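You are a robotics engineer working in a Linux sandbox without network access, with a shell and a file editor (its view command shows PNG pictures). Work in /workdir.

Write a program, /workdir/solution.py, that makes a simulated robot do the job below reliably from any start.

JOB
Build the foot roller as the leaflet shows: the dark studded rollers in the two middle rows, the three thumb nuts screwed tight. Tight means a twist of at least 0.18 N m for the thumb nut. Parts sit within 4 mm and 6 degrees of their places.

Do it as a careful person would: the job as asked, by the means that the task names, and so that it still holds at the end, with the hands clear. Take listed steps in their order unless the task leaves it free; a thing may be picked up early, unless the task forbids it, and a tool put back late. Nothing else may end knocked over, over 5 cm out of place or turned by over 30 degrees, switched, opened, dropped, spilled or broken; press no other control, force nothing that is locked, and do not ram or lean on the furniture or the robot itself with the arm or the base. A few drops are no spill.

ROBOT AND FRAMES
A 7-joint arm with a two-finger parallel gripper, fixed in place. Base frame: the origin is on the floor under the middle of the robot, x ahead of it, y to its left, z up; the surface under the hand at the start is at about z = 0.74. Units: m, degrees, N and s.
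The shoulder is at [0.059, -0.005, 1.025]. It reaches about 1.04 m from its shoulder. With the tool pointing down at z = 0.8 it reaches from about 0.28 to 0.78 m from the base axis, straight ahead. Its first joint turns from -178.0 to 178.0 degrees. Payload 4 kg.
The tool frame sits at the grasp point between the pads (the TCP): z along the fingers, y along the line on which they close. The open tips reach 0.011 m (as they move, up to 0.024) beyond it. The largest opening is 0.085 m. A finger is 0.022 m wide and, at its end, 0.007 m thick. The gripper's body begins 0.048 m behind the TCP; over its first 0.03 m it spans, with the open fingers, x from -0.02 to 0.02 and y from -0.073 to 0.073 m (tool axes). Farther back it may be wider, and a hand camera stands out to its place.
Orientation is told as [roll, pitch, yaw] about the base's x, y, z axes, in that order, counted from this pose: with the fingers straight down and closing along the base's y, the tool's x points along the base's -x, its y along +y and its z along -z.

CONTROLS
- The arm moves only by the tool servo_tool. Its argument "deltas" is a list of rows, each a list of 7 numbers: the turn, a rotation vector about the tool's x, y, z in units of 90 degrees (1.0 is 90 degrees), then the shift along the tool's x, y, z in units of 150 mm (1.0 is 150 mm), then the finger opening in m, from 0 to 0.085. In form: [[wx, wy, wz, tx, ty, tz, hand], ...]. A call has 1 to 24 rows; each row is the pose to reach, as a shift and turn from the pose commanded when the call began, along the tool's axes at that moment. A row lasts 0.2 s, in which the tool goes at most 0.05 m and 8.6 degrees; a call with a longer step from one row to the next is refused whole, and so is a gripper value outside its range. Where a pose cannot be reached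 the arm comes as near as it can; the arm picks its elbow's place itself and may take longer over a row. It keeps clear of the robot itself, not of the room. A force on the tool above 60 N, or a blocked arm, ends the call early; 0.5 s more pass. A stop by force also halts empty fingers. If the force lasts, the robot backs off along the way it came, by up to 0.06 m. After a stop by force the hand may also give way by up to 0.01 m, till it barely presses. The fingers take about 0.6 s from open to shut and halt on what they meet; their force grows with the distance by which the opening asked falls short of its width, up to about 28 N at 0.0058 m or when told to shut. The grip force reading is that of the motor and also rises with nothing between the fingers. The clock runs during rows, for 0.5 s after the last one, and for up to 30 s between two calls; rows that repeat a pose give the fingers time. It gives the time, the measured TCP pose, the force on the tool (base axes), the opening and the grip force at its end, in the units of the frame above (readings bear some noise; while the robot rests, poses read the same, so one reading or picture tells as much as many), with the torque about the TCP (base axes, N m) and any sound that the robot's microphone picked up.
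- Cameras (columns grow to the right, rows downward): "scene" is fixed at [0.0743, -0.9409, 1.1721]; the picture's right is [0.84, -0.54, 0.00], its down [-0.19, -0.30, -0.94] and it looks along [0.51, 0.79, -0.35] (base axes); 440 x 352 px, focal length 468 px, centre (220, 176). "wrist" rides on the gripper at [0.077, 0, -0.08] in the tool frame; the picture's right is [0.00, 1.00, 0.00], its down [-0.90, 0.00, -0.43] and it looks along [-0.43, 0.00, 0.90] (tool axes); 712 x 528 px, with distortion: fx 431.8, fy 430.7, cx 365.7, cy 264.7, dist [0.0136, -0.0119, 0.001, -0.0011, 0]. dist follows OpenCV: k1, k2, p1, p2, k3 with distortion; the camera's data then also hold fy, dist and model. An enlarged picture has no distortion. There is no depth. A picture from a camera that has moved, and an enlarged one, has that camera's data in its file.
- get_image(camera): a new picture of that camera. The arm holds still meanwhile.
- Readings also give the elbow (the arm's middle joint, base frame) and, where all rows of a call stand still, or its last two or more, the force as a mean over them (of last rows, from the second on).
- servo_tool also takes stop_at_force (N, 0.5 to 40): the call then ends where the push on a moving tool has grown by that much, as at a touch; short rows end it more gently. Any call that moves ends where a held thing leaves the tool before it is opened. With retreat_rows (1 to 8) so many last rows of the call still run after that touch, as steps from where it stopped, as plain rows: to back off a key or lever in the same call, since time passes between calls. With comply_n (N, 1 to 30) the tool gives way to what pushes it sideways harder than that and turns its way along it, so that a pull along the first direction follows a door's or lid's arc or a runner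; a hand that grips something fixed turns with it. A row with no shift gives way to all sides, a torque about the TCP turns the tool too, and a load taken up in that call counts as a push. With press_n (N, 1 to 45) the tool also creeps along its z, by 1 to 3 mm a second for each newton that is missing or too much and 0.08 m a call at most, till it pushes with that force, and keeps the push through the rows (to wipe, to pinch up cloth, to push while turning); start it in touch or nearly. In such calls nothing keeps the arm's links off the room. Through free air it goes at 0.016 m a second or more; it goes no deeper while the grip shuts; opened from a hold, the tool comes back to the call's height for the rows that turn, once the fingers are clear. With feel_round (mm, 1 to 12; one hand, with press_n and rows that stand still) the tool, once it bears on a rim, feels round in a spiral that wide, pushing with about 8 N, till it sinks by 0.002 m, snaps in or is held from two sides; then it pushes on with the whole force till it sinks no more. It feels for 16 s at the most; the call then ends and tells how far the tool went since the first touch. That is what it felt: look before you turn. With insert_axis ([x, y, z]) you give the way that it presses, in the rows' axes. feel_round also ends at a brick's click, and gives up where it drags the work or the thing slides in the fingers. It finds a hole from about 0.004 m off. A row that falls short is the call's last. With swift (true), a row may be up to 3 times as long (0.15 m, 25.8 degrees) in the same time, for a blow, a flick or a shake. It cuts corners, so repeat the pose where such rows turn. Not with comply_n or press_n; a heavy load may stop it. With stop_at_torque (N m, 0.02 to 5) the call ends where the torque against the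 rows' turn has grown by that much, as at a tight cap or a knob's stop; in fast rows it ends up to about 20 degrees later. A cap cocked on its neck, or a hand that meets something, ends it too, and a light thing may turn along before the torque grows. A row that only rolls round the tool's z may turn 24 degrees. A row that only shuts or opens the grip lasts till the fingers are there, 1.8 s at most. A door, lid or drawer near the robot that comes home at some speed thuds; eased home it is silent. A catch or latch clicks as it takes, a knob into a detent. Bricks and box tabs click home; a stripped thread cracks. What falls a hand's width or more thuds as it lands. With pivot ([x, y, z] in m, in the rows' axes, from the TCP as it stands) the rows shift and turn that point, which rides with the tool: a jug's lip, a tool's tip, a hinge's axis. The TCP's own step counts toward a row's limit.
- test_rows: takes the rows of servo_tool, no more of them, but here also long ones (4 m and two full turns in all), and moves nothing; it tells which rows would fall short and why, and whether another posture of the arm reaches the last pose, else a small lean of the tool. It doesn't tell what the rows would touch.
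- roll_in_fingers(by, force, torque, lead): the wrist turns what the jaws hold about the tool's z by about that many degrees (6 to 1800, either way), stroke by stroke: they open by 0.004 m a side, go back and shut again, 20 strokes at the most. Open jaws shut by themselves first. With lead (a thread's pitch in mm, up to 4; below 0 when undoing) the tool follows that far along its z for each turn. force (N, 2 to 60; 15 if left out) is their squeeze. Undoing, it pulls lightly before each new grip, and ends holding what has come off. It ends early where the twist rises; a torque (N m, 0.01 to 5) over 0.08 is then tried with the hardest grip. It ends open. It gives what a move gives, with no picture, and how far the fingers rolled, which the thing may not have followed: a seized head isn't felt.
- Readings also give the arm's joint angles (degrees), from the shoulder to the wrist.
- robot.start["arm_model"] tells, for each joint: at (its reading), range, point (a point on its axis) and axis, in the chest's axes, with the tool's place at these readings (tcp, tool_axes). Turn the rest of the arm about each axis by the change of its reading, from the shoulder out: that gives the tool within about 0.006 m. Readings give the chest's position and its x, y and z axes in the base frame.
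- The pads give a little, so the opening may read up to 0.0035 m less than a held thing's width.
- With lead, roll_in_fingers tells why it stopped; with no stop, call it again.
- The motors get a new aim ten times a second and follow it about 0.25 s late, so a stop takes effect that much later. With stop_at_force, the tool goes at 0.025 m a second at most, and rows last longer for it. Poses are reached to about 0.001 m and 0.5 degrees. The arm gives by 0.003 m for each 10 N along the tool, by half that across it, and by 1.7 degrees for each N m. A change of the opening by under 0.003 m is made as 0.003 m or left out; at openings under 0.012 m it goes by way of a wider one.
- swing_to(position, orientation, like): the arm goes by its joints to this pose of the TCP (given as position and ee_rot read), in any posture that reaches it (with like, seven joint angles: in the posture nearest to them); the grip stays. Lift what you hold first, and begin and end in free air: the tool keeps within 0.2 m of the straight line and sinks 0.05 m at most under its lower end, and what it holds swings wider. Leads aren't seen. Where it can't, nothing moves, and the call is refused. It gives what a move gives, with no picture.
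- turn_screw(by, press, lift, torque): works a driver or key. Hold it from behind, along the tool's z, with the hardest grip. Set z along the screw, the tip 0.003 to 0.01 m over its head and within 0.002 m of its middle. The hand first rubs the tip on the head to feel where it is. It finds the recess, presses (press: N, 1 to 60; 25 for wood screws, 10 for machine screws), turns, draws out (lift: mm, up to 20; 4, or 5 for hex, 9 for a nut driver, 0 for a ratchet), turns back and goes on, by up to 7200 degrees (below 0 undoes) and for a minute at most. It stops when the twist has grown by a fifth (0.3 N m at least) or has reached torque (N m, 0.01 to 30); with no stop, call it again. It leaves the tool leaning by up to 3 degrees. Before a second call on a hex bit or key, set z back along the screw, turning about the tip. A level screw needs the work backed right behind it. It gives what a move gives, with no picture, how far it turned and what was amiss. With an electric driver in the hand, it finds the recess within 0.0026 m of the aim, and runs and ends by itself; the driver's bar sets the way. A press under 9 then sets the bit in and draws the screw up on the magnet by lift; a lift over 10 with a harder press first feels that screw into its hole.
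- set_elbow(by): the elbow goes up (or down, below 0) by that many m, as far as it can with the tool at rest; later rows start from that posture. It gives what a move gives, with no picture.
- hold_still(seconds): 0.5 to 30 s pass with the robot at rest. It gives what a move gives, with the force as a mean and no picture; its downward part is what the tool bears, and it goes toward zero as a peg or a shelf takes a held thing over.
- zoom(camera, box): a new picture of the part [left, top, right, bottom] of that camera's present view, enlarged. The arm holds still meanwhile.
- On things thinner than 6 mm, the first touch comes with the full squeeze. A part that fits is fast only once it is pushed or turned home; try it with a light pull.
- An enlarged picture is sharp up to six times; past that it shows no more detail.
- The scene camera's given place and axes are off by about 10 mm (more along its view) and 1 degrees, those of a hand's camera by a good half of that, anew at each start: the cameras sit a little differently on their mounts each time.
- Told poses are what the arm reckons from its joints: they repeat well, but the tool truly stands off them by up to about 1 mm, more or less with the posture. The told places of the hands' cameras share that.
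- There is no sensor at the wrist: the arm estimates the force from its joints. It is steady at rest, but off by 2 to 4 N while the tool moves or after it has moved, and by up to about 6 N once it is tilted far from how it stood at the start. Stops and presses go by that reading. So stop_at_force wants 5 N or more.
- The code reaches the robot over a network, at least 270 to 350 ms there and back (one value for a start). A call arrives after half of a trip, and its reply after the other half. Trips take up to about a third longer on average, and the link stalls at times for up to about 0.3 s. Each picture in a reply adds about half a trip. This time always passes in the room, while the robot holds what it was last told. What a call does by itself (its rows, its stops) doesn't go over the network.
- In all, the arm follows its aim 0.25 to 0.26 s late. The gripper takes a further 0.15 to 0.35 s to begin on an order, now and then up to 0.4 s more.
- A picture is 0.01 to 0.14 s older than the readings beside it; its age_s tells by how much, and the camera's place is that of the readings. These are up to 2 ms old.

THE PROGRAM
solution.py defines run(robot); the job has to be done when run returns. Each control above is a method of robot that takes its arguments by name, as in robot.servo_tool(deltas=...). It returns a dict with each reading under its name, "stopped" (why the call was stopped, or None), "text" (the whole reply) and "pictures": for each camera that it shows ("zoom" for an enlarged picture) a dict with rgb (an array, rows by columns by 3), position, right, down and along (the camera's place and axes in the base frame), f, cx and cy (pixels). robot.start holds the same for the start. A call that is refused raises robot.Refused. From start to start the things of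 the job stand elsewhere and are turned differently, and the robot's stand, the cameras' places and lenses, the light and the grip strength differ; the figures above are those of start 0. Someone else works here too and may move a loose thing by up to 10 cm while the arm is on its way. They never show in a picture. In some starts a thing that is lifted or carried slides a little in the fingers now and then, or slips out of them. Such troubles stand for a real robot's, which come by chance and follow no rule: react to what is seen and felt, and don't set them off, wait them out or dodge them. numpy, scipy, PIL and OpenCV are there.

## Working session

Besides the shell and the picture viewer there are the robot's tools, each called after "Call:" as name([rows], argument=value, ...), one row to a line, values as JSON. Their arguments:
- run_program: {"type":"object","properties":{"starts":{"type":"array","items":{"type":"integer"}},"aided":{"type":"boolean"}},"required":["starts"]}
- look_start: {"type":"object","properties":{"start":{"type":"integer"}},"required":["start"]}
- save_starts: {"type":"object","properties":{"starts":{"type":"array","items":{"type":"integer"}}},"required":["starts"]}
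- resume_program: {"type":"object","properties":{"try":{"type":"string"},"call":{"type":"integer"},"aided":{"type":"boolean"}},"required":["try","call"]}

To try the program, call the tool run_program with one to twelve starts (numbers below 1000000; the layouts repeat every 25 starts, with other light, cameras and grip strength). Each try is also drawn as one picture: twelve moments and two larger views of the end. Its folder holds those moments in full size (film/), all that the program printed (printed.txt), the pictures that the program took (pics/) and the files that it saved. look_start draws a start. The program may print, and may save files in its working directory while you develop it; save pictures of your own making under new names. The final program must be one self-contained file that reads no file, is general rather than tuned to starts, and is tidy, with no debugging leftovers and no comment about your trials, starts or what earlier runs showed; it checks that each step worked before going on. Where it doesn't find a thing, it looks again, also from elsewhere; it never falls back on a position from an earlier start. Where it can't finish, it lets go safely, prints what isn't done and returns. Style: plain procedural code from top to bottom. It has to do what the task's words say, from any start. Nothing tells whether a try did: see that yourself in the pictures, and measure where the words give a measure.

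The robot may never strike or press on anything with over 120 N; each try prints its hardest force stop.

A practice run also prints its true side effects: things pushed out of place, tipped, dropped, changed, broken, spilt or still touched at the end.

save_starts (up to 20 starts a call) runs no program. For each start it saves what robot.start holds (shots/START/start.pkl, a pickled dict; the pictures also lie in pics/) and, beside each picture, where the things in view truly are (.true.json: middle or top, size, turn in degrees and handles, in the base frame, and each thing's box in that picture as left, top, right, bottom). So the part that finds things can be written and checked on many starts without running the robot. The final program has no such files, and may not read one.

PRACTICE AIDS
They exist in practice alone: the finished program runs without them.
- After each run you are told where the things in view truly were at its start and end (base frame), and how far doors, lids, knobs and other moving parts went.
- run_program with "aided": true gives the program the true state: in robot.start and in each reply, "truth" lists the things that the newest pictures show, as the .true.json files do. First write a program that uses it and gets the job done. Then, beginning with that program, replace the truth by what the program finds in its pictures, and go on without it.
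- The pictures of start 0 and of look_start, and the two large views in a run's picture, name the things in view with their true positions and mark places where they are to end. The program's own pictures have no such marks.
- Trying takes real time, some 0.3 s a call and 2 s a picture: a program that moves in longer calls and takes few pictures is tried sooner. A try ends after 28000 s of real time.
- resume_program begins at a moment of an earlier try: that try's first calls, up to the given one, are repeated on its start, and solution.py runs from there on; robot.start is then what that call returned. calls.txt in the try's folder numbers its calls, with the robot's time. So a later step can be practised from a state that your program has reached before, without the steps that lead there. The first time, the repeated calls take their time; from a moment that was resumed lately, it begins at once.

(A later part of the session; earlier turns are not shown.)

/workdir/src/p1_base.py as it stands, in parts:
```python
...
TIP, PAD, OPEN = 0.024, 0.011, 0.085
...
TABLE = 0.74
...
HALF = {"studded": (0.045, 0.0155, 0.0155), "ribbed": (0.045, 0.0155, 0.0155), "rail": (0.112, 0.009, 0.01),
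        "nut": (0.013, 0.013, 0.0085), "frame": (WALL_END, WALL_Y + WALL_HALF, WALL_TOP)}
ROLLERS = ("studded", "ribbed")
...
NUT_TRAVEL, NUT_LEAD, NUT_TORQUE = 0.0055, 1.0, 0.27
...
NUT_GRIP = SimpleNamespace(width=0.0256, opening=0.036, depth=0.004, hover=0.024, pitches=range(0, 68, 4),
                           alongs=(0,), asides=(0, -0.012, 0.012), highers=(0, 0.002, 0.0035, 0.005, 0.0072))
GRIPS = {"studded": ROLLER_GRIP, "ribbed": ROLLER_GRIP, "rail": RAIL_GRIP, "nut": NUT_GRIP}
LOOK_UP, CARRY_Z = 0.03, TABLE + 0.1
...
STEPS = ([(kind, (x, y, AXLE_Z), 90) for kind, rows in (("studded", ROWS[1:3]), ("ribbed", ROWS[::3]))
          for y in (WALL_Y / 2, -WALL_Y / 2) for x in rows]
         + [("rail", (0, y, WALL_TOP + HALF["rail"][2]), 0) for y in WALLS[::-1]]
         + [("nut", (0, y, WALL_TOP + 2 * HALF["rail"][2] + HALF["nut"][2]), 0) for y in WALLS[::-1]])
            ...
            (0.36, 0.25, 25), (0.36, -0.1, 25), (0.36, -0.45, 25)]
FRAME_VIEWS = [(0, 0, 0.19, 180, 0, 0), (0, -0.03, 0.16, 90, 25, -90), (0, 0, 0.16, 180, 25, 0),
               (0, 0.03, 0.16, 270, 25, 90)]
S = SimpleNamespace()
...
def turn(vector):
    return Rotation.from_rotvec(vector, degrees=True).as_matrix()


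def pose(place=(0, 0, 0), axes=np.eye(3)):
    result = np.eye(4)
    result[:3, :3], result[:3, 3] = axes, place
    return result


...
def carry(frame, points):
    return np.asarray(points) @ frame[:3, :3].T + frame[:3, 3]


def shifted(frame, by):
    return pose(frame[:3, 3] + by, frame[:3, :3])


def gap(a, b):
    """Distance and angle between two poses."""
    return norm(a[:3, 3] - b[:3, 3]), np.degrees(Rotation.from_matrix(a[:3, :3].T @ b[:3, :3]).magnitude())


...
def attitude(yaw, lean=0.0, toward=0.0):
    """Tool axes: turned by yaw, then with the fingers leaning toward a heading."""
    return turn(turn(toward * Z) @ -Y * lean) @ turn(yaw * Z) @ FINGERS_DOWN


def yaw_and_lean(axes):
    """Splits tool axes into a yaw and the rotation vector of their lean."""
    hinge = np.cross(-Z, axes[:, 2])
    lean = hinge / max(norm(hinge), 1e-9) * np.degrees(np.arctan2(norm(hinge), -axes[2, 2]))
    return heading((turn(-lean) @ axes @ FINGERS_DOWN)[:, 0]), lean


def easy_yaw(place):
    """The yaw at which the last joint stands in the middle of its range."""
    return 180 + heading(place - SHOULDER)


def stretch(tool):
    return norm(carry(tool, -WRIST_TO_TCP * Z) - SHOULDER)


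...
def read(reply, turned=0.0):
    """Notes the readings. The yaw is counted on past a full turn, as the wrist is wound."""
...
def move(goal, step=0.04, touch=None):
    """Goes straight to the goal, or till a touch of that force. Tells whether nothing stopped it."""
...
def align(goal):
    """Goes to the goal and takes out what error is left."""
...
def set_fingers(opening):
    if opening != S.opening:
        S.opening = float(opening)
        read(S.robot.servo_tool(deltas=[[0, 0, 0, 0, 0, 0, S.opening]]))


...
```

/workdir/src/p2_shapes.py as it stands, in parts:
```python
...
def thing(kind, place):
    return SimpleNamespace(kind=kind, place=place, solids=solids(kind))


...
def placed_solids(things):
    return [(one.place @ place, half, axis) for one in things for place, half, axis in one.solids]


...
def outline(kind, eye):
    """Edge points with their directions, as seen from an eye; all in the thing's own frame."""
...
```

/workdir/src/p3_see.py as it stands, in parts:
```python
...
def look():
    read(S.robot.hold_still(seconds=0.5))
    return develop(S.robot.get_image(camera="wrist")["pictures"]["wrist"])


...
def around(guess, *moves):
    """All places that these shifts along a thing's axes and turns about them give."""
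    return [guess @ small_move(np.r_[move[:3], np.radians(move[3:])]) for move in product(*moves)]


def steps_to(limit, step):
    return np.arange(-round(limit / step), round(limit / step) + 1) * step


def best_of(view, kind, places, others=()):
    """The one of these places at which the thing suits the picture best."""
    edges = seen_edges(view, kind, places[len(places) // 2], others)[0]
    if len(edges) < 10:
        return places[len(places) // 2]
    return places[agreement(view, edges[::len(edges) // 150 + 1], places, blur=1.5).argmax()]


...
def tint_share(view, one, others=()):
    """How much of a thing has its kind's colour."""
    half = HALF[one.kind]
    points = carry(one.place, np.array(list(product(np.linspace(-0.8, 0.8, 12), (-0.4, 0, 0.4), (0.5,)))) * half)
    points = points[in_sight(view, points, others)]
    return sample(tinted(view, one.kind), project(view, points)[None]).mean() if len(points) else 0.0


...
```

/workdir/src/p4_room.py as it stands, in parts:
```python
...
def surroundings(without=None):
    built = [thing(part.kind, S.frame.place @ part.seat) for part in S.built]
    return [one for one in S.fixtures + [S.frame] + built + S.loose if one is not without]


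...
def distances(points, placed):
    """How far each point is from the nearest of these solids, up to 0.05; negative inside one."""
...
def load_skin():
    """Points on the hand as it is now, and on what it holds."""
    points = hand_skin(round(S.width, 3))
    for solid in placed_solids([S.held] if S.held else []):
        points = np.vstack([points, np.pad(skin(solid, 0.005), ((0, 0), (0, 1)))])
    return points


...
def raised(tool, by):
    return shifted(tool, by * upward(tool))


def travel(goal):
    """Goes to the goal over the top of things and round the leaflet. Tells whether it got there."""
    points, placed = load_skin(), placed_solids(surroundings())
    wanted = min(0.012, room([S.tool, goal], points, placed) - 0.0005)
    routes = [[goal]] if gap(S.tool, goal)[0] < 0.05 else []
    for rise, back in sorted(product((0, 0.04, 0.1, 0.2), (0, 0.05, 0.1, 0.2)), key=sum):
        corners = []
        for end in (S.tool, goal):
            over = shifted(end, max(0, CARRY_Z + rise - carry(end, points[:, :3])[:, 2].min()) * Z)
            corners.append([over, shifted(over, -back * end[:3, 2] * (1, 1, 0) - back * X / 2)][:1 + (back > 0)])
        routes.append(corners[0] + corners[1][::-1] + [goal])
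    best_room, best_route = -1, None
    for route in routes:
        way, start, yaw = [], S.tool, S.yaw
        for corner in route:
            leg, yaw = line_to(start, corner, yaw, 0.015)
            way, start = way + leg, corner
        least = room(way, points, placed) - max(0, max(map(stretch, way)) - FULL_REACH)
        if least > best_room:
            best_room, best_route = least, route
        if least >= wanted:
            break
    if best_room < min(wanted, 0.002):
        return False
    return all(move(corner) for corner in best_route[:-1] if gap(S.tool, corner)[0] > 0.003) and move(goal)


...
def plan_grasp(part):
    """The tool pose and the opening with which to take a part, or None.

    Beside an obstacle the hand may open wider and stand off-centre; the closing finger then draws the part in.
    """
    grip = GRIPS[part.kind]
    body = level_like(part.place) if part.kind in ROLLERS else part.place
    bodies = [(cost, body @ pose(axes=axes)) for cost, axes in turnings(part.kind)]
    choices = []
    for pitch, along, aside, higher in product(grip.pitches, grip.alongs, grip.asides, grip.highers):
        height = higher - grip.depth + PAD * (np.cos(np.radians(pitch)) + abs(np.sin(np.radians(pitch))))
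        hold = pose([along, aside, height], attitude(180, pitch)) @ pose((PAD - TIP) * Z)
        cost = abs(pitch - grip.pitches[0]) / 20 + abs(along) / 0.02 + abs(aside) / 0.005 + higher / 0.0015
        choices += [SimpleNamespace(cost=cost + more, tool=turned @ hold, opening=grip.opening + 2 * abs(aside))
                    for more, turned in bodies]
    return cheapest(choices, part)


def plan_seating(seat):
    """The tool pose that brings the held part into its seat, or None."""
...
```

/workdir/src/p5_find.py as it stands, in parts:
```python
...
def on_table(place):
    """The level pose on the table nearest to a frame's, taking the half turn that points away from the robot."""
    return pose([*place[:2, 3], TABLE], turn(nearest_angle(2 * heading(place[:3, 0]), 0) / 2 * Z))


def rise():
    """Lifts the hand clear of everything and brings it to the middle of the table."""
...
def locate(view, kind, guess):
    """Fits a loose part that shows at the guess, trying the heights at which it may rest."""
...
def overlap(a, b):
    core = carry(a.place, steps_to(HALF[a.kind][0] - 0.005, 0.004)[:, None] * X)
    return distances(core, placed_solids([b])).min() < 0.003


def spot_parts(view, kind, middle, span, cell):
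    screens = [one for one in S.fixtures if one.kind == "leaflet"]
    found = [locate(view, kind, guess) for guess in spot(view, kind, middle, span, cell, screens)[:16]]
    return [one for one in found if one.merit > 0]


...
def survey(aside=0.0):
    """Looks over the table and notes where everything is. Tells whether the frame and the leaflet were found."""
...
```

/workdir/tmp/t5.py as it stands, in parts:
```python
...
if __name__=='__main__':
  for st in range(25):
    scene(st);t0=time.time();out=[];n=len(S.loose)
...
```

```bash
cd /workdir && sed -i 's/alongs=(0,), asides=(0, -0.012, 0.012)/alongs=(0, -0.005), asides=(0, -0.012, 0.012)/' src/p1_base.py && sed -i 's|abs(along) / 0.02 + abs(aside)|abs(along / HALF[part.kind][0]) * 5 + abs(aside)|' src/p4_room.py && sed -i 's/for st in range(25):/for st in map(int,sys.argv[1:]):/' tmp/t5.py && python tmp/t5.py 11 13 15 20 21 22 23
cat > src/p6_steps.py <<'E'

# ---------------------------------------------------------------- the steps

def holding():
    return S.held is not None and abs(S.width - GRIPS[S.held.kind].width) < 0.004


def in_fingers(kind, place):
    """A part's pose in the tool frame once the jaws have centred and squared it."""
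    up = place[:3, 2] * (1, 0, 1)
    if kind in ROLLERS:
        up = np.cross(place[:3, 0], Y) * np.sign(np.cross(place[:3, 0], Y) @ -Z)
    up = up / norm(up)
    return thing(kind, pose(place[:3, 3] * (1, 0, 1), np.c_[np.cross(-Y, up), -Y, up]))


def see_again(part):
    """Finds a loose part again from close by; it may have been moved."""
    view = look()
    found = spot_parts(view, part.kind, part.place[:3, 3], 0.2, 0.001) + [locate(view, part.kind, part.place)]
    others = [one for one in surroundings(part) if one.kind == part.kind]
    found = [one for one in found if one.merit > 0 and not any(overlap(one, other) for other in others)]
    best = max(found, key=lambda one: one.merit, default=None)
    near = [one for one in found if gap(one.place, part.place)[0] < 0.004 and one.merit > 0.8 * best.merit]
    if best:
        part.place = max(near, key=lambda one: one.merit, default=best).place
    return best is not None


def pick(part):
    """Takes a loose part. Tells whether the fingers hold it."""
    grasp = plan_grasp(part)
    for _ in range(4):
        if grasp is None:
            return False
        if not travel(raised(grasp.tool, LOOK_UP), grasp.opening) or not see_again(part):
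            return False
        grasp = plan_grasp(part)
        if grasp and gap(raised(grasp.tool, LOOK_UP), S.tool) < (0.006, 0) and grasp.opening == S.opening:
            break
    else:
        return False
    align(raised(grasp.tool, LOOK_UP))
    move(grasp.tool, step=0.005, touch=7)
    if gap(S.tool, grasp.tool)[0] > 0.004 or not align(grasp.tool):
        move(raised(S.tool, LOOK_UP))
        return False
    S.held = in_fingers(part.kind, inv(S.tool) @ part.place)
    set_fingers(0)
    if not holding():
        release()
        return False
    S.loose = [one for one in S.loose if one is not part]
    return move(shifted(S.tool, LOOK_UP * Z), step=0.015) and holding()


def release():
    """Opens the fingers a little and draws them up."""
    opening = GRIPS[S.held.kind].opening
    S.held = None
    set_fingers(max(opening, S.width + 0.008))
    move(raised(S.tool, LOOK_UP), step=0.01)


def see_held(view):
    """Finds where the part now sits in the fingers; it may have slid."""
    kind, guess = S.held.kind, view.tool @ S.held.place
    spread = (0.003, 0.0006, 0.003, 0.3, 3, 0.3)
    seen = fit(view, kind, guess, spread)
    places = around(guess, steps_to(0.02, 0.001), [0], steps_to(0.012, 0.002), [0], steps_to(24, 3), [0])
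    slid = fit(view, kind, best_of(view, kind, places), spread)
    if slid.match > seen.match + 0.04:
        seen = slid
    if seen.match > 0.25:
        S.held.place = inv(view.tool) @ seen.place
    return seen.match > 0.25


def see_frame(view):
    """Finds the frame, with what is built into it, as it shows from here."""
    screens = [thing(S.held.kind, view.tool @ S.held.place)] if S.held else []
    spread = (0.002, 0.002, 0.0006, 0.15, 0.15, 0.7)
    guess = on_table(S.frame.place)
    seen = fit(view, "frame", guess, spread, screens)
    places = around(guess, *[steps_to(0.012, 0.001)] * 2, [0], [0], [0], steps_to(3, 1))
    pushed = fit(view, "frame", best_of(view, "frame", places, screens), spread, screens)
    if pushed.match > seen.match + 0.04:
        seen = pushed
    if seen.match > 0.3:
        S.frame.place = seen.place
    return seen.match > 0.3


def insert(seat):
    """Sets the held part into its seat. Tells whether it went all the way down."""
    hover = GRIPS[S.held.kind].hover * Z
    plan = plan_seating(S.frame.place @ seat)
    for _ in range(6):
        if plan is None or not travel(shifted(plan.tool, hover)) or not holding():
            return False
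        view = look()
        if not (see_held(view) and see_frame(view)):
            return False
        plan = plan_seating(S.frame.place @ seat)
        if plan is None:
            return False
        distance, angle = gap(shifted(plan.tool, hover), S.tool)
        if distance > 0.005 or angle > 4:
            continue
        align(shifted(plan.tool, hover))
        move(shifted(plan.tool, -0.001 * Z), step=0.004, touch=6)
        read(S.robot.hold_still(seconds=0.5))
        if not holding():
            return False
        if S.tool[2, 3] - plan.tool[2, 3] < 0.002:
            return True
        move(shifted(S.tool, (plan.tool[2, 3] - S.tool[2, 3]) * Z + hover), step=0.01)
    return False


def sits_right(kind, seat):
    """Looks whether a part that has been let go lies in its seat."""
    view = look()
    see_frame(view)
    place = S.frame.place @ seat
    seen = fit(view, kind, place, (0.002, 0.002, 0.002, 2, 2, 2), [S.frame], reaches=(10, 6, 4, 3, 2))
    off = inv(place) @ seen.place
    tilt = np.degrees(np.arccos(min(1, off[2, 2] if kind == "nut" else off[0, 0])))
    return seen.match > 0.25 and tint_share(view, seen) > 0.6 and abs(off[:3, 3]).max() < 0.0035 and tilt < 5


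def tighten(seat):
    """Screws the nut that sits on a stud down till it is tight. Tells whether it is."""
    rolled = 0.0
    for _ in range(8):
        height = max(0.0, NUT_TRAVEL - rolled / 360 * NUT_LEAD / 1000) + TIP - 0.003
        place = carry(S.frame.place @ seat, height * Z)
        grip = pose(place, attitude(S.yaw if rolled else easy_yaw(place)))
        if not rolled:
            if not travel(raised(grip, LOOK_UP), NUT_GRIP.opening) or not see_frame(look()):
                return False
            grip[:3, 3] = carry(S.frame.place @ seat, height * Z)
            align(raised(grip, LOOK_UP))
            move(grip, step=0.005, touch=7)
        if not align(grip):
            return False
        before = S.joints[-1]
        reply = S.robot.roll_in_fingers(by=720, force=15, torque=NUT_TORQUE, lead=NUT_LEAD)
        read(reply, reply["joint angles"][-1] - before)
        S.opening = round(S.width, 3)
        rolled += abs(reply["fingers rolled"])
        if "torque asked" in (reply["stopped"] or ""):
            move(raised(S.tool, LOOK_UP), step=0.01)
            return True
    return False


def put_aside():
    """Sets what the fingers hold down on a free spot of the table and lets go."""
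    if holding():
        kind = S.held.kind
        placed = placed_solids(surroundings())
        spots = [np.array([x, y, TABLE + HALF[kind][2]]) for x in (0.42, 0.36) for y in steps_to(0.4, 0.05)]
        for spot_ in sorted(spots, key=lambda point: norm(point - S.tool[:3, 3])):
            rest = pose(spot_, turn(90 * Z))
            plan = plan_seating(rest) if distances(carry(rest, outline(kind, Z)[:, :3]), placed).min() > 0.035 else None
            if plan and travel(raised(plan.tool, LOOK_UP)):
                move(raised(plan.tool, -0.02), step=0.005, touch=6)
                break
    if S.held:
        release()


def build_in(kind, seat):
    """Does one step of the leaflet with the nearest loose part of that kind. Tells whether it is done."""
    parts = [one for one in S.loose if one.kind == kind]
    part = min(parts, key=lambda one: gap(one.place, S.frame.place @ seat)[0], default=None)
    if part is None or not pick(part) or not insert(shifted(seat, NUT_TRAVEL * Z * (kind == "nut"))):
        return False
    release()
    return (kind != "nut" or tighten(seat)) and sits_right(kind, seat)


def run(robot):
    S.robot, S.opening, S.held, S.frame = robot, OPEN, None, None
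    S.fixtures, S.loose, S.built = [], [], []
    S.yaw = easy_yaw(np.array(robot.start["position"])) + robot.start["joint angles"][-1]
    read(robot.start)
    camera = robot.start["pictures"]["wrist"]
    S.mount = inv(S.tool) @ pose(camera["position"], np.c_[camera["right"], camera["down"], camera["along"]])
    S.doubt = 0.006

    if any(survey(aside) for aside in ASIDES):
        for kind, place, yaw in STEPS:
            seat = pose(place, turn(yaw * Z))
            done = build_in(kind, seat)
            for aside in ASIDES * 2:
                if done:
                    break
                put_aside()
                survey(aside)
                done = build_in(kind, seat)
            if not done:
                break
            S.built.append(SimpleNamespace(kind=kind, seat=seat))
    put_aside()
    rise()
    left = [kind for kind, _, _ in STEPS[len(S.built):]]
    print("Not done: " + ", ".join(left) if left else "The foot roller is built.")
E
python - <<'E'
s=open('/workdir/src/p4_room.py').read()
s=s.replace('''def travel(goal):
    """Goes to the goal over the top of things and round the leaflet. Tells whether it got there."""
    points, placed = load_skin(), placed_solids(surroundings())
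''','''def travel(goal, opening=None):
    """Goes to the goal over the top of things and round the leaflet. Tells whether it got there."""
    set_fingers(opening or S.opening)
    points, placed = load_skin(), placed_solids(surroundings())
''')
open('/workdir/src/p4_room.py','w').write(s)
s=open('/workdir/src/p1_base.py').read()
s=s.replace("FRAME_VIEWS = [","ASIDES = (0.0, 0.08, -0.08)\nFRAME_VIEWS = [")
open('/workdir/src/p1_base.py','w').write(s)
E
cat > src/dev.py <<'E'


# ================================================================ development wrapper (not in the final program)
import pickle, time, traceback
np.set_printoptions(precision=1, suppress=True, linewidth=200)
LOG = open("log.txt", "w", buffering=1)
D = SimpleNamespace(n=0, calls=0, time=0, truth=None, depth=0, notes=[])
def log(*a): print(f"[{D.calls:3d} {D.time:5.0f}]", "  " * D.depth, *a, file=LOG)
def _rel(a, b):
    d = inv(a) @ b
    return np.r_[d[:3, 3] * 1000, Rotation.from_matrix(d[:3, :3]).as_rotvec(degrees=True)]
def _tool(t):
    y, l = yaw_and_lean(t[:3, :3])
    return f"{t[:3,3]*1000} y{y:.0f} l{norm(l):.0f}"
def _true(kind, p):
    T = [t for t in D.truth or [] if kind in t["name"] and "leaflet" not in t["name"]]
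    if not T: return ""
    t = min(T, key=lambda t: norm(np.array(t["centre"]) - p))
    return f"err {(p - t['centre'])*1000} (tilt {t['tilt']})"
class Spy:
    def __init__(s, r): s.r, s.start = r, r.start; s.Refused = r.Refused
    def __getattr__(s, name):
        def call(**k):
            D.calls += 1
            r = getattr(s.r, name)(**k)
            D.time = r.get("time_s", D.time)
            if name == "get_image":
                D.n += 1; D.truth = r.get("truth")
                p = dict(r["pictures"]["wrist"]); p["jpg"] = cv2.imencode(".png", p.pop("rgb"))[1]
                st = {k: v for k, v in vars(S).items() if k != "robot"}
                pickle.dump(dict(p, tool=S.tool, width=S.width, truth=D.truth, state=st), open(f"v{D.n:03d}.pkl", "wb"))
            if name == "roll_in_fingers": log("roll:", r["stopped"], r.get("fingers rolled"), r["position"], r["torque"], r["gripper_width"], repr(r["text"][-160:]) if not r.get("fingers rolled") else "")
            elif r.get("stopped"): log("STOP", name, r["stopped"][:90], r["position"], r["force"], r["gripper_width"])
            if "sound" in r and r["sound"]: log("SOUND", r["sound"]); D.notes.append(f"sound@{D.calls}")
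            return r
        return call
def _wrap(name, after=None, before=None, quiet=False):
    f = globals()[name]
    def g(*a, **k):
        if before: before(*a, **k)
        D.depth += 1; t = time.process_time()
        r = f(*a, **k)
        D.depth -= 1; t = time.process_time() - t
        if r is False or r is None and name.startswith("plan"): D.notes.append(f"{name}@{D.calls}")
        if not quiet or not r: log(name, r if isinstance(r, (bool, np.bool_)) or r is None else "", after(r, *a, **k) if after else "", f"cpu{t:.0f}" if t > 4 else "")
        return r
    globals()[name] = g
_fit = fit
def fit(*a, **k):
    r = _fit(*a, **k); D.fits = getattr(D, "fits", [])[-3:] + [r]; return r
_wrap("survey", lambda r, *a: " ".join(f"{p.kind[:3]}{p.place[:3,3]*1000}{p.merit:.2f}" for p in S.loose))
_wrap("calibrate", lambda r, *a: f"mount {S.mount[:3,3]*1000} frame {S.frame and S.frame.place[:2,3]*1000}")
_wrap("plan_grasp", lambda r, p: r and f"{_tool(r.tool)} cost {r.cost:.1f} open {r.opening:.3f} stretch {stretch(r.tool):.3f}", quiet=True)
_wrap("plan_seating", quiet=True)
_wrap("travel", lambda r, g, *a: f"{_tool(g)} at {_tool(S.tool)}", quiet=True)
_wrap("see_again", lambda r, p: f"v{D.n} {p.place[:3,3]*1000} {_true(p.kind, p.place[:3,3])} tool {_tool(S.tool)} j{S.joints.round()}")
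def _b(v): D.h0 = S.held.place.copy()
_wrap("see_held", lambda r, v: f"v{D.n} slid {_rel(D.h0, S.held.place)} m {D.fits[-2].match:.2f}/{D.fits[-1].match:.2f} {_true(S.held.kind, (v.tool@S.held.place)[:3,3])}", _b)
def _c(v): D.f0 = S.frame.place.copy()
_wrap("see_frame", lambda r, v: f"v{D.n} {_rel(D.f0, S.frame.place)} m {D.fits[-2].match:.2f}/{D.fits[-1].match:.2f} {_true('frame', S.frame.place[:3,3]+0.0345*Z)}", _c)
_wrap("pick", lambda r, p: f"w {S.width} {_tool(S.tool)}")
_wrap("insert", lambda r, s: f"{_tool(S.tool)} j{S.joints.round()} off {(carry(inv(S.frame.place@s), (S.tool@S.held.place)[:3,3]))*1000 if S.held else ''}")
_wrap("sits_right", lambda r, k, s: f"{_rel(S.frame.place@s, D.fits[-1].place)} m {D.fits[-1].match:.2f} {_true(k, (S.frame.place@s)[:3,3])}")
_wrap("tighten")
_wrap("build_in", None, lambda k, s: log("---", k, s[:3,3]*1000), quiet=True)
_run = run
def run(robot):
    try: _run(Spy(robot))
    except Exception: log(traceback.format_exc()); print(traceback.format_exc()[-600:])
    print("notes:", " ".join(D.notes), "| pics", D.n, "calls", D.calls, "cpu", round(time.process_time()))
E
cat > tmp/build.sh <<'E'
#!/bin/bash
cd /workdir
if [ "$1" = final ]; then cat src/p[0-9]*.py > solution.py; else cat src/p[0-9]*.py $2 src/dev.py > solution.py; fi
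python -c "import ast;ast.parse(open('solution.py').read())" && wc -l solution.py
E
chmod +x tmp/build.sh; tmp/build.sh; grep -rh "fingers rolled" runs/00[78]_start8/*.txt | head -3 | cut -c1-700
```

```text
11 14 8 nut(0.90,-0.36) y-168 l60 r4.5 t-4.0 s0.724 o0.06|y-170 r9.0
13 14 17 NOGRASP nut[ 0.87 -0.46]
15 14 23 nut(0.83,-0.54) y144 l52 r4.5 t-4.0 s0.690 o0.04|y144 r6.3; nut(0.83,-0.39) y-162 l60 r2.4 t-4.0 s0.703 o0.04|y-162 r8.2
20 14 17 nut(0.70,-0.35) y174 l8 r3.5 t1.0 s0.689 o0.04|y172 r12.4; nut(0.77,-0.40) y156 l24 r3.5 t1.0 s0.688 o0.06|y154 r10.8
21 14 4 nut(0.86,-0.57) y144 l56 r4.5 t-4.0 s0.723 o0.04|y145 r5.9
22 14 3 nut(0.93,-0.37) y-174 l64 r4.5 t-4.0 s0.719 o0.04|y-178 r8.1
23 14 6 rai(0.49,-0.30) y-88 l20 r0.7 t-5.0 s0.564 o0.03|y180 r5.6; nut(0.88,-0.36) y-168 l56 r2.9 t-4.0 s0.704 o0.04|y-168 r9.2
1219 solution.py
time_s: 265.5 | position: [0.6414, -0.1003, 0.8308] | ee_rot: [0.0, -0.3, -0.2] | force: [-0.6, -0.9, 1.2] | mean force: [-0.52, -0.88, 1.1] | torque: [0.19, -0.14, 0.18] | gripper_width: 0.0388 | gripper_force: 0.0 | joint angles: [12.1, 55.0, 46.0, 72.9, -39.7, 67.6, -144.3] | elbow: [0.4009, 0.0649, 1.2619] | chest position: [-0.0002, 0.0, 1.0247] | chest axes: [[1.0, 0.0, 0.0], [0.0, 1.0, 0.0], [0.0, 0.0, 1.0]] | fingers rolled: 360.0 | strokes: 3
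time_s: 298.7 | position: [0.641, -0.1001, 0.8297] | ee_rot: [-0.1, -0.2, -0.5] | force: [-0.3, 0.5, 0.8] | mean force: [-0.22, 0.37, 0.84] | torque: [-0.08, 0.01, 0.1] | gripper_width: 0.0388 | gripper_force: 0.0 | joint angles: [10.5, 54.1, 42.2, 72.8, -36.5, 66.2, -146.5] | elbow: [0.3988, 0.0561, 1.2679] | chest position: [-0.0002, 0.0, 1.0247] | chest axes: [[1.0, 0.0, 0.0], [0.0, 1.0, 0.0], [0.0, 0.0, 1.0]] | fingers rolled: 360.0 | strokes: 3
time_s: 331.6 | position: [0.6409, -0.0999, 0.8287] | ee_rot: [-0.1, -0.1, -0.7] | force: [0.1, 0.0, 1.0] | mean force: [0.09, -0.09, 1.03] | torque: [0.05, -0.04, 0.14] | gripper_width: 0.0384 | gripper_force: 0.0 | joint angles: [10.4, 54.2, 41.9, 72.7, -36.2, 66.2, -147.0] | elbow: [0.3991, 0.055, 1.2679] | chest position: [-0.0002, 0.0, 1.0247] | chest axes: [[1.0, 0.0, 0.0], [0.0, 1.0, 0.0], [0.0, 0.0, 1.0]] | fingers rolled: 360.0 | strokes: 3
```

```bash
cd /workdir && cat tmp/build.sh && cat src/p1_base.py src/p2_shapes.py
```

```text
#!/bin/bash
cd /workdir
if [ "$1" = final ]; then cat src/p[0-9]*.py > solution.py; else cat src/p[0-9]*.py $2 src/dev.py > solution.py; fi
python -c "import ast;ast.parse(open('solution.py').read())" && wc -l solution.py
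"""Builds the foot roller: studded rollers, ribbed rollers, cover rails, thumb nuts.

Every part is found by fitting its outline to wrist pictures: where it lies, again just before it is
gripped, in the fingers above its place, and once more after it has been let go.
Lengths are in m and angles in degrees. A pose is a 4 x 4 matrix in the base frame.
"""
from functools import cache
from itertools import product
from types import SimpleNamespace

import cv2
import numpy as np
from numpy.linalg import inv, norm
from scipy import fft
from scipy.optimize import least_squares
from scipy.spatial.transform import Rotation

X, Y, Z = np.eye(3)

# The robot.
FINGERS_DOWN = np.diag([-1.0, 1.0, -1.0])
SHOULDER = np.array([0.06, 0.0, 1.025])
WRIST_TO_TCP, FULL_REACH, EASY_REACH = 0.3095, 0.729, 0.69
TIP, PAD, OPEN = 0.024, 0.011, 0.085

# The frame: x runs along its three walls, z up from the table.
TABLE = 0.74
WALL_Y, WALL_HALF, WALL_END, WALL_TOP, FLOOR_TOP = 0.119, 0.012, 0.111, 0.039, 0.0148
WALLS, ROWS, HOLES = (-WALL_Y, 0.0, WALL_Y), (-0.078, -0.026, 0.026, 0.078), (-0.1, 0.0, 0.1)
NOTCH_HALF, NOTCH_MOUTH, NOTCH_BLIND, LIP_Z = 0.0046, 0.0062, 0.0148, 0.0378
AXLE_Z, DOWEL_TOP, STUD_TOP = 0.033, 0.049, 0.069

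# The other things, each about its middle, with x along its length.
HALF = {"studded": (0.045, 0.0155, 0.0155), "ribbed": (0.045, 0.0155, 0.0155), "rail": (0.112, 0.009, 0.01),
        "nut": (0.013, 0.013, 0.0085), "frame": (WALL_END, WALL_Y + WALL_HALF, WALL_TOP)}
ROLLERS = ("studded", "ribbed")
PIN, PIN_END, END_RIM, GROOVE, RIB_END, RIB_PITCH, BEAD_PITCH = 0.0035, 0.055, 0.014, 0.003, 0.043, 0.01229, 0.012
BORE, BORE_Z, NUT_RIM = 0.0036, 0.0085, 0.0121
TRAY_FLOOR, TRAY_CLEATS, TRAY_TOP, TRAY_RIM = 0.006, 0.012, 0.016, 0.005
FOOT_X, FOOT_Y, BOARD_Z, BOARD_LENGTH, BOARD_LEAN = 0.0965, 0.21, 0.0085, 0.296, 30
NUT_TRAVEL, NUT_LEAD, NUT_TORQUE = 0.0055, 1.0, 0.27

# Colours beside the table's: bounds of log(red / green), log(green / blue) and log(green).
TINTS = {"studded": ((0.04, -0.3, -3), (0.42, 0.25, -0.55)), "ribbed": ((-0.1, -0.03, -0.75), (0.1, 0.2, 1)),
         "rail": ((0.33, -0.4, -3), (2, 0.3, 1)), "nut": ((-0.1, 0.33, -1.3), (0.4, 3, 1)),
         "tray": ((-2, -0.02, -2), (-0.13, 0.4, 1)), "frame": ((0.05, 0.08, -1.2), (0.25, 0.33, 1))}
FAINT, EDGE_NOISE = 0.025, 1.5

# How each part is taken: its width, the opening round it, how far below its middle the fingertips go, and the
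# height over its seat to look from; then the leans of the hand along it and the shifts of the grip, best first.
ROLLER_GRIP = SimpleNamespace(width=0.031, opening=0.042, depth=0.006, hover=0.028, pitches=(0, 15, -15, 30, 45),
                              alongs=(0, -0.024, 0.024), asides=(0,), highers=(0, 0.0015, 0.003))
RAIL_GRIP = SimpleNamespace(width=0.018, opening=0.029, depth=0.005, hover=0.04, pitches=(20, 10, 0, 30, 40, 50),
                            alongs=(0, -0.026, 0.026, -0.052, 0.052), asides=(0,), highers=(0, 0.003, 0.006))
NUT_GRIP = SimpleNamespace(width=0.0256, opening=0.036, depth=0.004, hover=0.024, pitches=range(0, 68, 4),
                           alongs=(0, -0.005), asides=(0, -0.012, 0.012), highers=(0, 0.002, 0.0035, 0.005, 0.0072))
GRIPS = {"studded": ROLLER_GRIP, "ribbed": ROLLER_GRIP, "rail": RAIL_GRIP, "nut": NUT_GRIP}
LOOK_UP, CARRY_Z = 0.03, TABLE + 0.1

# The leaflet's steps: each part with its seat in the frame.
STEPS = ([(kind, (x, y, AXLE_Z), 90) for kind, rows in (("studded", ROWS[1:3]), ("ribbed", ROWS[::3]))
          for y in (WALL_Y / 2, -WALL_Y / 2) for x in rows]
         + [("rail", (0, y, WALL_TOP + HALF["rail"][2]), 0) for y in WALLS[::-1]]
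         + [("nut", (0, y, WALL_TOP + 2 * HALF["rail"][2] + HALF["nut"][2]), 0) for y in WALLS[::-1]])

# Where to look from: over the table (x, y, lean), and round the frame (x, y, z, yaw, lean, lean's heading).
OVERVIEW_Z = 1.05
OVERVIEW = [(0.56, -0.1, 32), (0.56, -0.45, 32), (0.66, -0.55, 50), (0.56, 0.25, 32),
            (0.36, 0.25, 25), (0.36, -0.1, 25), (0.36, -0.45, 25)]
ASIDES = (0.0, 0.08, -0.08)
FRAME_VIEWS = [(0, 0, 0.19, 180, 0, 0), (0, -0.03, 0.16, 90, 25, -90), (0, 0, 0.16, 180, 25, 0),
               (0, 0.03, 0.16, 270, 25, 90)]

S = SimpleNamespace()


# ---------------------------------------------------------------- poses

def turn(vector):
    return Rotation.from_rotvec(vector, degrees=True).as_matrix()


def pose(place=(0, 0, 0), axes=np.eye(3)):
    result = np.eye(4)
    result[:3, :3], result[:3, 3] = axes, place
    return result


def small_move(change):
    """The pose for a shift followed by a rotation vector in radians."""
    return pose(change[:3], cv2.Rodrigues(np.array(change[3:], float))[0])


def carry(frame, points):
    return np.asarray(points) @ frame[:3, :3].T + frame[:3, 3]


def shifted(frame, by):
    return pose(frame[:3, 3] + by, frame[:3, :3])


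def gap(a, b):
    """Distance and angle between two poses."""
    return norm(a[:3, 3] - b[:3, 3]), np.degrees(Rotation.from_matrix(a[:3, :3].T @ b[:3, :3]).magnitude())


def heading(vector):
    return np.degrees(np.arctan2(vector[1], vector[0]))


def nearest_angle(angle, to):
    return to + (angle - to + 180) % 360 - 180


def attitude(yaw, lean=0.0, toward=0.0):
    """Tool axes: turned by yaw, then with the fingers leaning toward a heading."""
    return turn(turn(toward * Z) @ -Y * lean) @ turn(yaw * Z) @ FINGERS_DOWN


def yaw_and_lean(axes):
    """Splits tool axes into a yaw and the rotation vector of their lean."""
    hinge = np.cross(-Z, axes[:, 2])
    lean = hinge / max(norm(hinge), 1e-9) * np.degrees(np.arctan2(norm(hinge), -axes[2, 2]))
    return heading((turn(-lean) @ axes @ FINGERS_DOWN)[:, 0]), lean


def easy_yaw(place):
    """The yaw at which the last joint stands in the middle of its range."""
    return 180 + heading(place - SHOULDER)


def stretch(tool):
    return norm(carry(tool, -WRIST_TO_TCP * Z) - SHOULDER)


# ---------------------------------------------------------------- moving

def read(reply, turned=0.0):
    """Notes the readings. The yaw is counted on past a full turn, as the wrist is wound."""
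    axes = Rotation.from_euler("xyz", reply["ee_rot"], degrees=True).as_matrix() @ FINGERS_DOWN
    S.tool = pose(reply["position"], axes)
    S.yaw = nearest_angle(yaw_and_lean(axes)[0], S.yaw + turned)
    S.width = reply["gripper_width"]
    S.joints = np.array(reply["joint angles"])
    return reply


def line_to(start, goal, yaw, step):
    """Poses on the straight way to the goal, turning within the last joint's range, and the yaw at the end."""
    lean = yaw_and_lean(start[:3, :3])[1]
    end_yaw, end_lean = yaw_and_lean(goal[:3, :3])
    end_yaw = nearest_angle(end_yaw, yaw if gap(start, goal)[1] < 20 else easy_yaw(goal[:3, 3]))
    count = int(np.ceil(0.01 + max(gap(start, goal)[0] / step, (abs(end_yaw - yaw) + norm(end_lean - lean)) / 7)))
    shares = np.arange(1, count + 1) / count
    if count > 2:
        shares = np.r_[0.4, np.arange(1, count), count - 0.4, count] / count
    return [pose(start[:3, 3] + s * (goal[:3, 3] - start[:3, 3]),
                 turn(lean + s * (end_lean - lean)) @ attitude(yaw + s * (end_yaw - yaw))) for s in shares], end_yaw


def move(goal, step=0.04, touch=None):
    """Goes straight to the goal, or till a touch of that force. Tells whether nothing stopped it."""
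    way = line_to(S.tool, goal, S.yaw, step)[0] + [goal]
    limit = {"stop_at_force": touch} if touch else {}
    aim = S.tool
    for first in range(0, len(way), 22):
        rows = []
        for row in way[first:first + 22]:
            delta = inv(aim) @ row
            rotation = Rotation.from_matrix(delta[:3, :3]).as_rotvec(degrees=True)
            rows.append(np.r_[rotation / 90, delta[:3, 3] / 0.15, S.opening].tolist())
        if read(S.robot.servo_tool(deltas=rows, **limit))["stopped"]:
            return False
        aim = row
    return True


def align(goal):
    """Goes to the goal and takes out what error is left."""
    for _ in range(4):
        distance, angle = gap(S.tool, goal)
        if distance < 0.0004 and angle < 0.2:
            break
        if not move(goal, step=0.025):
            return False
    return gap(S.tool, goal)[0] < 0.002


def set_fingers(opening):
    if opening != S.opening:
        S.opening = float(opening)
        read(S.robot.servo_tool(deltas=[[0, 0, 0, 0, 0, 0, S.opening]]))


def swing(goal):
    """Goes to a goal high over the table with the elbow up and the wrist unwound."""
    like = [-heading(goal[:3, 3] - SHOULDER), 25, 0, 80, 0, 45, 0]
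    orientation = Rotation.from_matrix(goal[:3, :3] @ FINGERS_DOWN).as_euler("xyz", degrees=True)
    S.yaw = easy_yaw(goal[:3, 3])
    read(S.robot.swing_to(position=goal[:3, 3].tolist(), orientation=orientation.tolist(), like=like))

# ---------------------------------------------------------------- shapes

def thing(kind, place):
    return SimpleNamespace(kind=kind, place=place, solids=solids(kind))


def teeth():
    """The stretches of a wall between its notches."""
    cuts = [-WALL_END] + [row + side * NOTCH_MOUTH for row in ROWS for side in (-1, 1)] + [WALL_END]
    return list(zip(cuts[::2], cuts[1::2]))


def box(xs, ys, zs, axis=None):
    """A solid between these bounds; with an axis, the cylinder within them."""
    bounds = np.sort([xs, ys, zs])
    return pose(bounds.mean(1)), (bounds[:, 1] - bounds[:, 0]) / 2, axis


def about(half, middle=0.0):
    return middle - half, middle + half


@cache
def solids(kind):
    if kind == "frame":
        found = [box(about(WALL_END), about(WALL_Y), (0, FLOOR_TOP))]
        for y in WALLS:
            found.append(box(about(WALL_END), about(WALL_HALF, y), (0, AXLE_Z - PIN)))
            found += [box(xs, about(WALL_HALF, y), (0, WALL_TOP)) for xs in teeth()]
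            found += [box(about(0.003, x), about(0.003, y), (WALL_TOP, top), 2)
                      for x, top in zip(HOLES, (DOWEL_TOP, STUD_TOP, DOWEL_TOP))]
        return found
    if kind == "leaflet":
        board = pose([-FOOT_X, 0, BOARD_Z], turn(BOARD_LEAN * Y)) @ pose([0.002, 0, BOARD_LENGTH / 2])
        return [(board, np.array([0.002, FOOT_Y, BOARD_LENGTH / 2]), None),
                box(about(FOOT_X), about(FOOT_Y), (0, 0.002)), box((0, FOOT_X), about(FOOT_Y - 0.03), (0, 0.15))]
    x, y, z = HALF[kind]
    if kind in ROLLERS:
        return [box(about(x), about(y), about(z), 0), box(about(PIN_END), about(PIN), about(PIN), 0)]
    return [box(about(x), about(y), about(z), 2 if kind == "nut" else None)]


def tray(place, x, y):
    """A tray of these half sizes; its floor counts as filled up to the cleats on it."""
    found = [box(about(x), about(y), (0, TRAY_CLEATS))]
    for side in (-1, 1):
        found += [box((side * x, side * (x - TRAY_RIM)), about(y), (0, TRAY_TOP)),
                  box(about(x), (side * y, side * (y - TRAY_RIM)), (0, TRAY_TOP))]
    return SimpleNamespace(kind="tray", place=place, solids=found, half=np.array([x, y]))


def link(start, end, half_width):
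    """A bar of the finger's linkage between two pivots in the tool's y-z plane."""
    span = np.subtract(end, start)
    place = pose([0, *np.add(start, end) / 2], turn(heading(span) * X))
    return place, np.array([half_width, norm(span) / 2 + 0.005, 0.0065]), None


@cache
def finger_solids(opening):
    """The pads and the links that carry them, in the tool frame."""
    y = opening / 2
    swung = np.arccos((y - 0.0055) / 0.0575)
    z = 0.0575 * np.sin(swung) - 0.078
    elbow = np.array([0.0306, -0.0835]) + 0.0317 * np.array([np.cos(swung - 0.99), np.sin(swung - 0.99)])
    found = []
    for side in (-1, 1):
        flip = np.array([side, 1])
        knuckle, wrist = flip * (y + 0.0077, z), flip * (y + 0.0257, z - 0.0065)
        found += [box(about(PAD), (side * y, side * (y + 0.008)), (z + 0.028, TIP)),
                  box(about(PAD), (side * y, side * (y + 0.014)), (z, z + 0.028)),
                  link(knuckle, wrist, 0.014), link(wrist, flip * elbow, 0.009),
                  link(knuckle, flip * (0.0132, -0.0775), 0.0195)]
    return found


def hand_solids(opening):
    """The fingers, the palm, the wrist and what is fixed to it, in the tool frame."""
    return finger_solids(opening) + [
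        box(about(0.02), about(0.058), (-0.095, -0.068)), box(about(0.038), about(0.038), (-0.17, -0.09), 2),
        box(about(0.047), about(0.047), (-0.36, -0.15), 2), box((0.055, 0.097), about(0.017), (-0.117, -0.073)),
        box((-0.054, -0.03), about(0.018), (-0.117, -0.077)), box((0.03, 0.076), about(0.046), (-0.167, -0.123))]


def placed_solids(things):
    return [(one.place @ place, half, axis) for one in things for place, half, axis in one.solids]


def line(start, end, spacing=0.004):
    """Points along a straight edge, each with the edge's direction."""
    span = np.subtract(end, start)
    count = max(3, round(norm(span) / spacing))
    shares = (np.arange(count)[:, None] + 0.5) / count
    return np.hstack([start + shares * span, np.tile(span / norm(span), (count, 1))])


def arc(middle, u, v, radius, half_angle, count):
    angles = ((np.arange(count)[:, None] + 0.5) / count * 2 - 1) * half_angle
    return np.hstack([middle + radius * (np.cos(angles) * u + np.sin(angles) * v),
                      np.cos(angles) * v - np.sin(angles) * u])


def facing(axis, eye):
    """The eye's distance from an axis, the way toward it and the way across."""
    toward = eye - axis * (eye @ axis) + 1e-9
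    return norm(toward), toward / norm(toward), np.cross(axis, toward / norm(toward))


def drum_edges(axis, ends, radius, eye, count):
    """What is seen of a cylinder: its two sides, the near rim, part of the far one."""
    distance, u, v = facing(axis, eye)
    limb = np.arccos(min(radius / distance, 1))
    edges = []
    for end, outward in zip(ends, (-1, 1)):
        half_angle = np.pi if outward * (eye @ axis - end) > 0 else limb
        edges.append(arc(end * axis, u, v, radius, half_angle, round(count * half_angle / np.pi)))
    for side in (-1, 1) if limb > 0.5 else ():
        offset = radius * (np.cos(limb) * u + side * np.sin(limb) * v)
        edges.append(line(offset + ends[0] * axis, offset + ends[1] * axis, 0.003))
    return edges


def box_edges(half, eye, spacing):
    """The edges that bound a box as the eye sees it."""
    edges = []
    for (along, a, b), side_a, side_b in product(((0, 1, 2), (1, 2, 0), (2, 0, 1)), (-1, 1), (-1, 1)):
        if (side_a * eye[a] > half[a]) != (side_b * eye[b] > half[b]):
            x, y, z = np.diag(half)[[along, a, b]]
            edges.append(line(side_a * y + side_b * z - x, side_a * y + side_b * z + x, spacing))
    return edges


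def roller_edges(kind, eye):
    """A roller's two wavy sides, its end rims and its pins."""
    end, crest, _ = HALF[kind]
    along = np.arange(-end, end + 1e-6, 0.00025)[:, None]
    if kind == "ribbed":
        radius = crest - GROOVE * abs(np.sin(np.pi * (along + RIB_END) / RIB_PITCH))
    else:
        radius = np.where(abs(along) > 3.5 * BEAD_PITCH, crest,
                          crest - GROOVE + GROOVE * abs(np.cos(np.pi * along / BEAD_PITCH)))
    distance, u, v = facing(X, eye)
    angles = np.radians(np.arange(30, 150, 3))
    scale = distance / (max(distance, 2 * crest) - radius * np.cos(angles))
    xs = np.arange(-end + 0.001, end, 0.001)
    slots = np.rint((eye[0] + (along - eye[0]) * scale - xs[0]) / 0.001).astype(int).clip(-1, len(xs)) + 1
    width = np.zeros(len(xs) + 2)
    np.maximum.at(width, slots, radius * np.sin(angles) * scale)
    width, slope = width[1:-1, None], np.gradient(width[1:-1], 0.001)[:, None]
    edges = [np.hstack([xs[:, None] * X + side * width * v, (X + side * slope * v) / np.hypot(1, slope)])[::2]
             for side in (-1, 1)]
    edges += drum_edges(X, about(end), END_RIM, eye, 24)[:2]
    for side in (-1, 1):
        pin = drum_edges(X, sorted([side * end, side * PIN_END]), PIN, eye, 8)
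        edges += [pin[side > 0]] + pin[2:]
    return edges


@cache
def frame_edges():
    """The walls' top edges, their feet on the floor and the lips of their notches."""
    edges = []
    for y, side in product(WALLS, (-1, 1)):
        face = y + side * WALL_HALF
        edges += [line([a + 0.001, face, WALL_TOP], [b - 0.001, face, WALL_TOP]) for a, b in teeth()]
        edges.append(line([side * WALL_END, y - WALL_HALF, WALL_TOP], [side * WALL_END, y + WALL_HALF, WALL_TOP]))
        if side * y > 0:
            continue
        edges.append(line([-WALL_END, face, FLOOR_TOP], [WALL_END, face, FLOOR_TOP], 0.01))
        back = face - side * NOTCH_BLIND if y else 0
        for row in ROWS:
            edges += [line([x, face, LIP_Z], [x, back, LIP_Z]) for x in about(NOTCH_HALF, row)]
            if y:
                edges.append(line([row - NOTCH_HALF, back, WALL_TOP], [row + NOTCH_HALF, back, WALL_TOP]))
    for x, side in product(about(WALL_END), (-1, 1)):
        edges.append(line([x, side * WALL_HALF, FLOOR_TOP], [x, side * (WALL_Y - WALL_HALF), FLOOR_TOP], 0.007))
    return edges


def outline(kind, eye):
    """Edge points with their directions, as seen from an eye; all in the thing's own frame."""
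    if kind == "frame":
        edges = list(frame_edges())
        for part in S.built:
            own = outline(part.kind, carry(inv(part.seat), eye))[::1 if part.kind == "rail" else 4]
            edges.append(np.hstack([carry(part.seat, own[:, :3]), own[:, 3:] @ part.seat[:3, :3].T]))
    elif kind in ROLLERS:
        edges = roller_edges(kind, eye)
    elif kind == "nut":
        edges = drum_edges(Z, about(HALF[kind][2]), NUT_RIM, eye, 48)
    elif kind == "rail":
        edges = box_edges(HALF[kind], eye, 0.004)
        edges += [arc(x * X + BORE_Z * Z, X, Y, BORE, np.pi, 16) for x in HOLES]
    else:
        slope = BOARD_LENGTH * turn(BOARD_LEAN * Y) @ Z
        edges = [line([-FOOT_X, -FOOT_Y, 0.002], [-FOOT_X, FOOT_Y, 0.002], 0.008)]
        for y in about(FOOT_Y):
            corner = np.array([-FOOT_X, y, BOARD_Z])
            edges += [line([-FOOT_X, y, 0.002], [FOOT_X, y, 0.002]), line(corner, corner + slope)]
    return np.vstack(edges)
```

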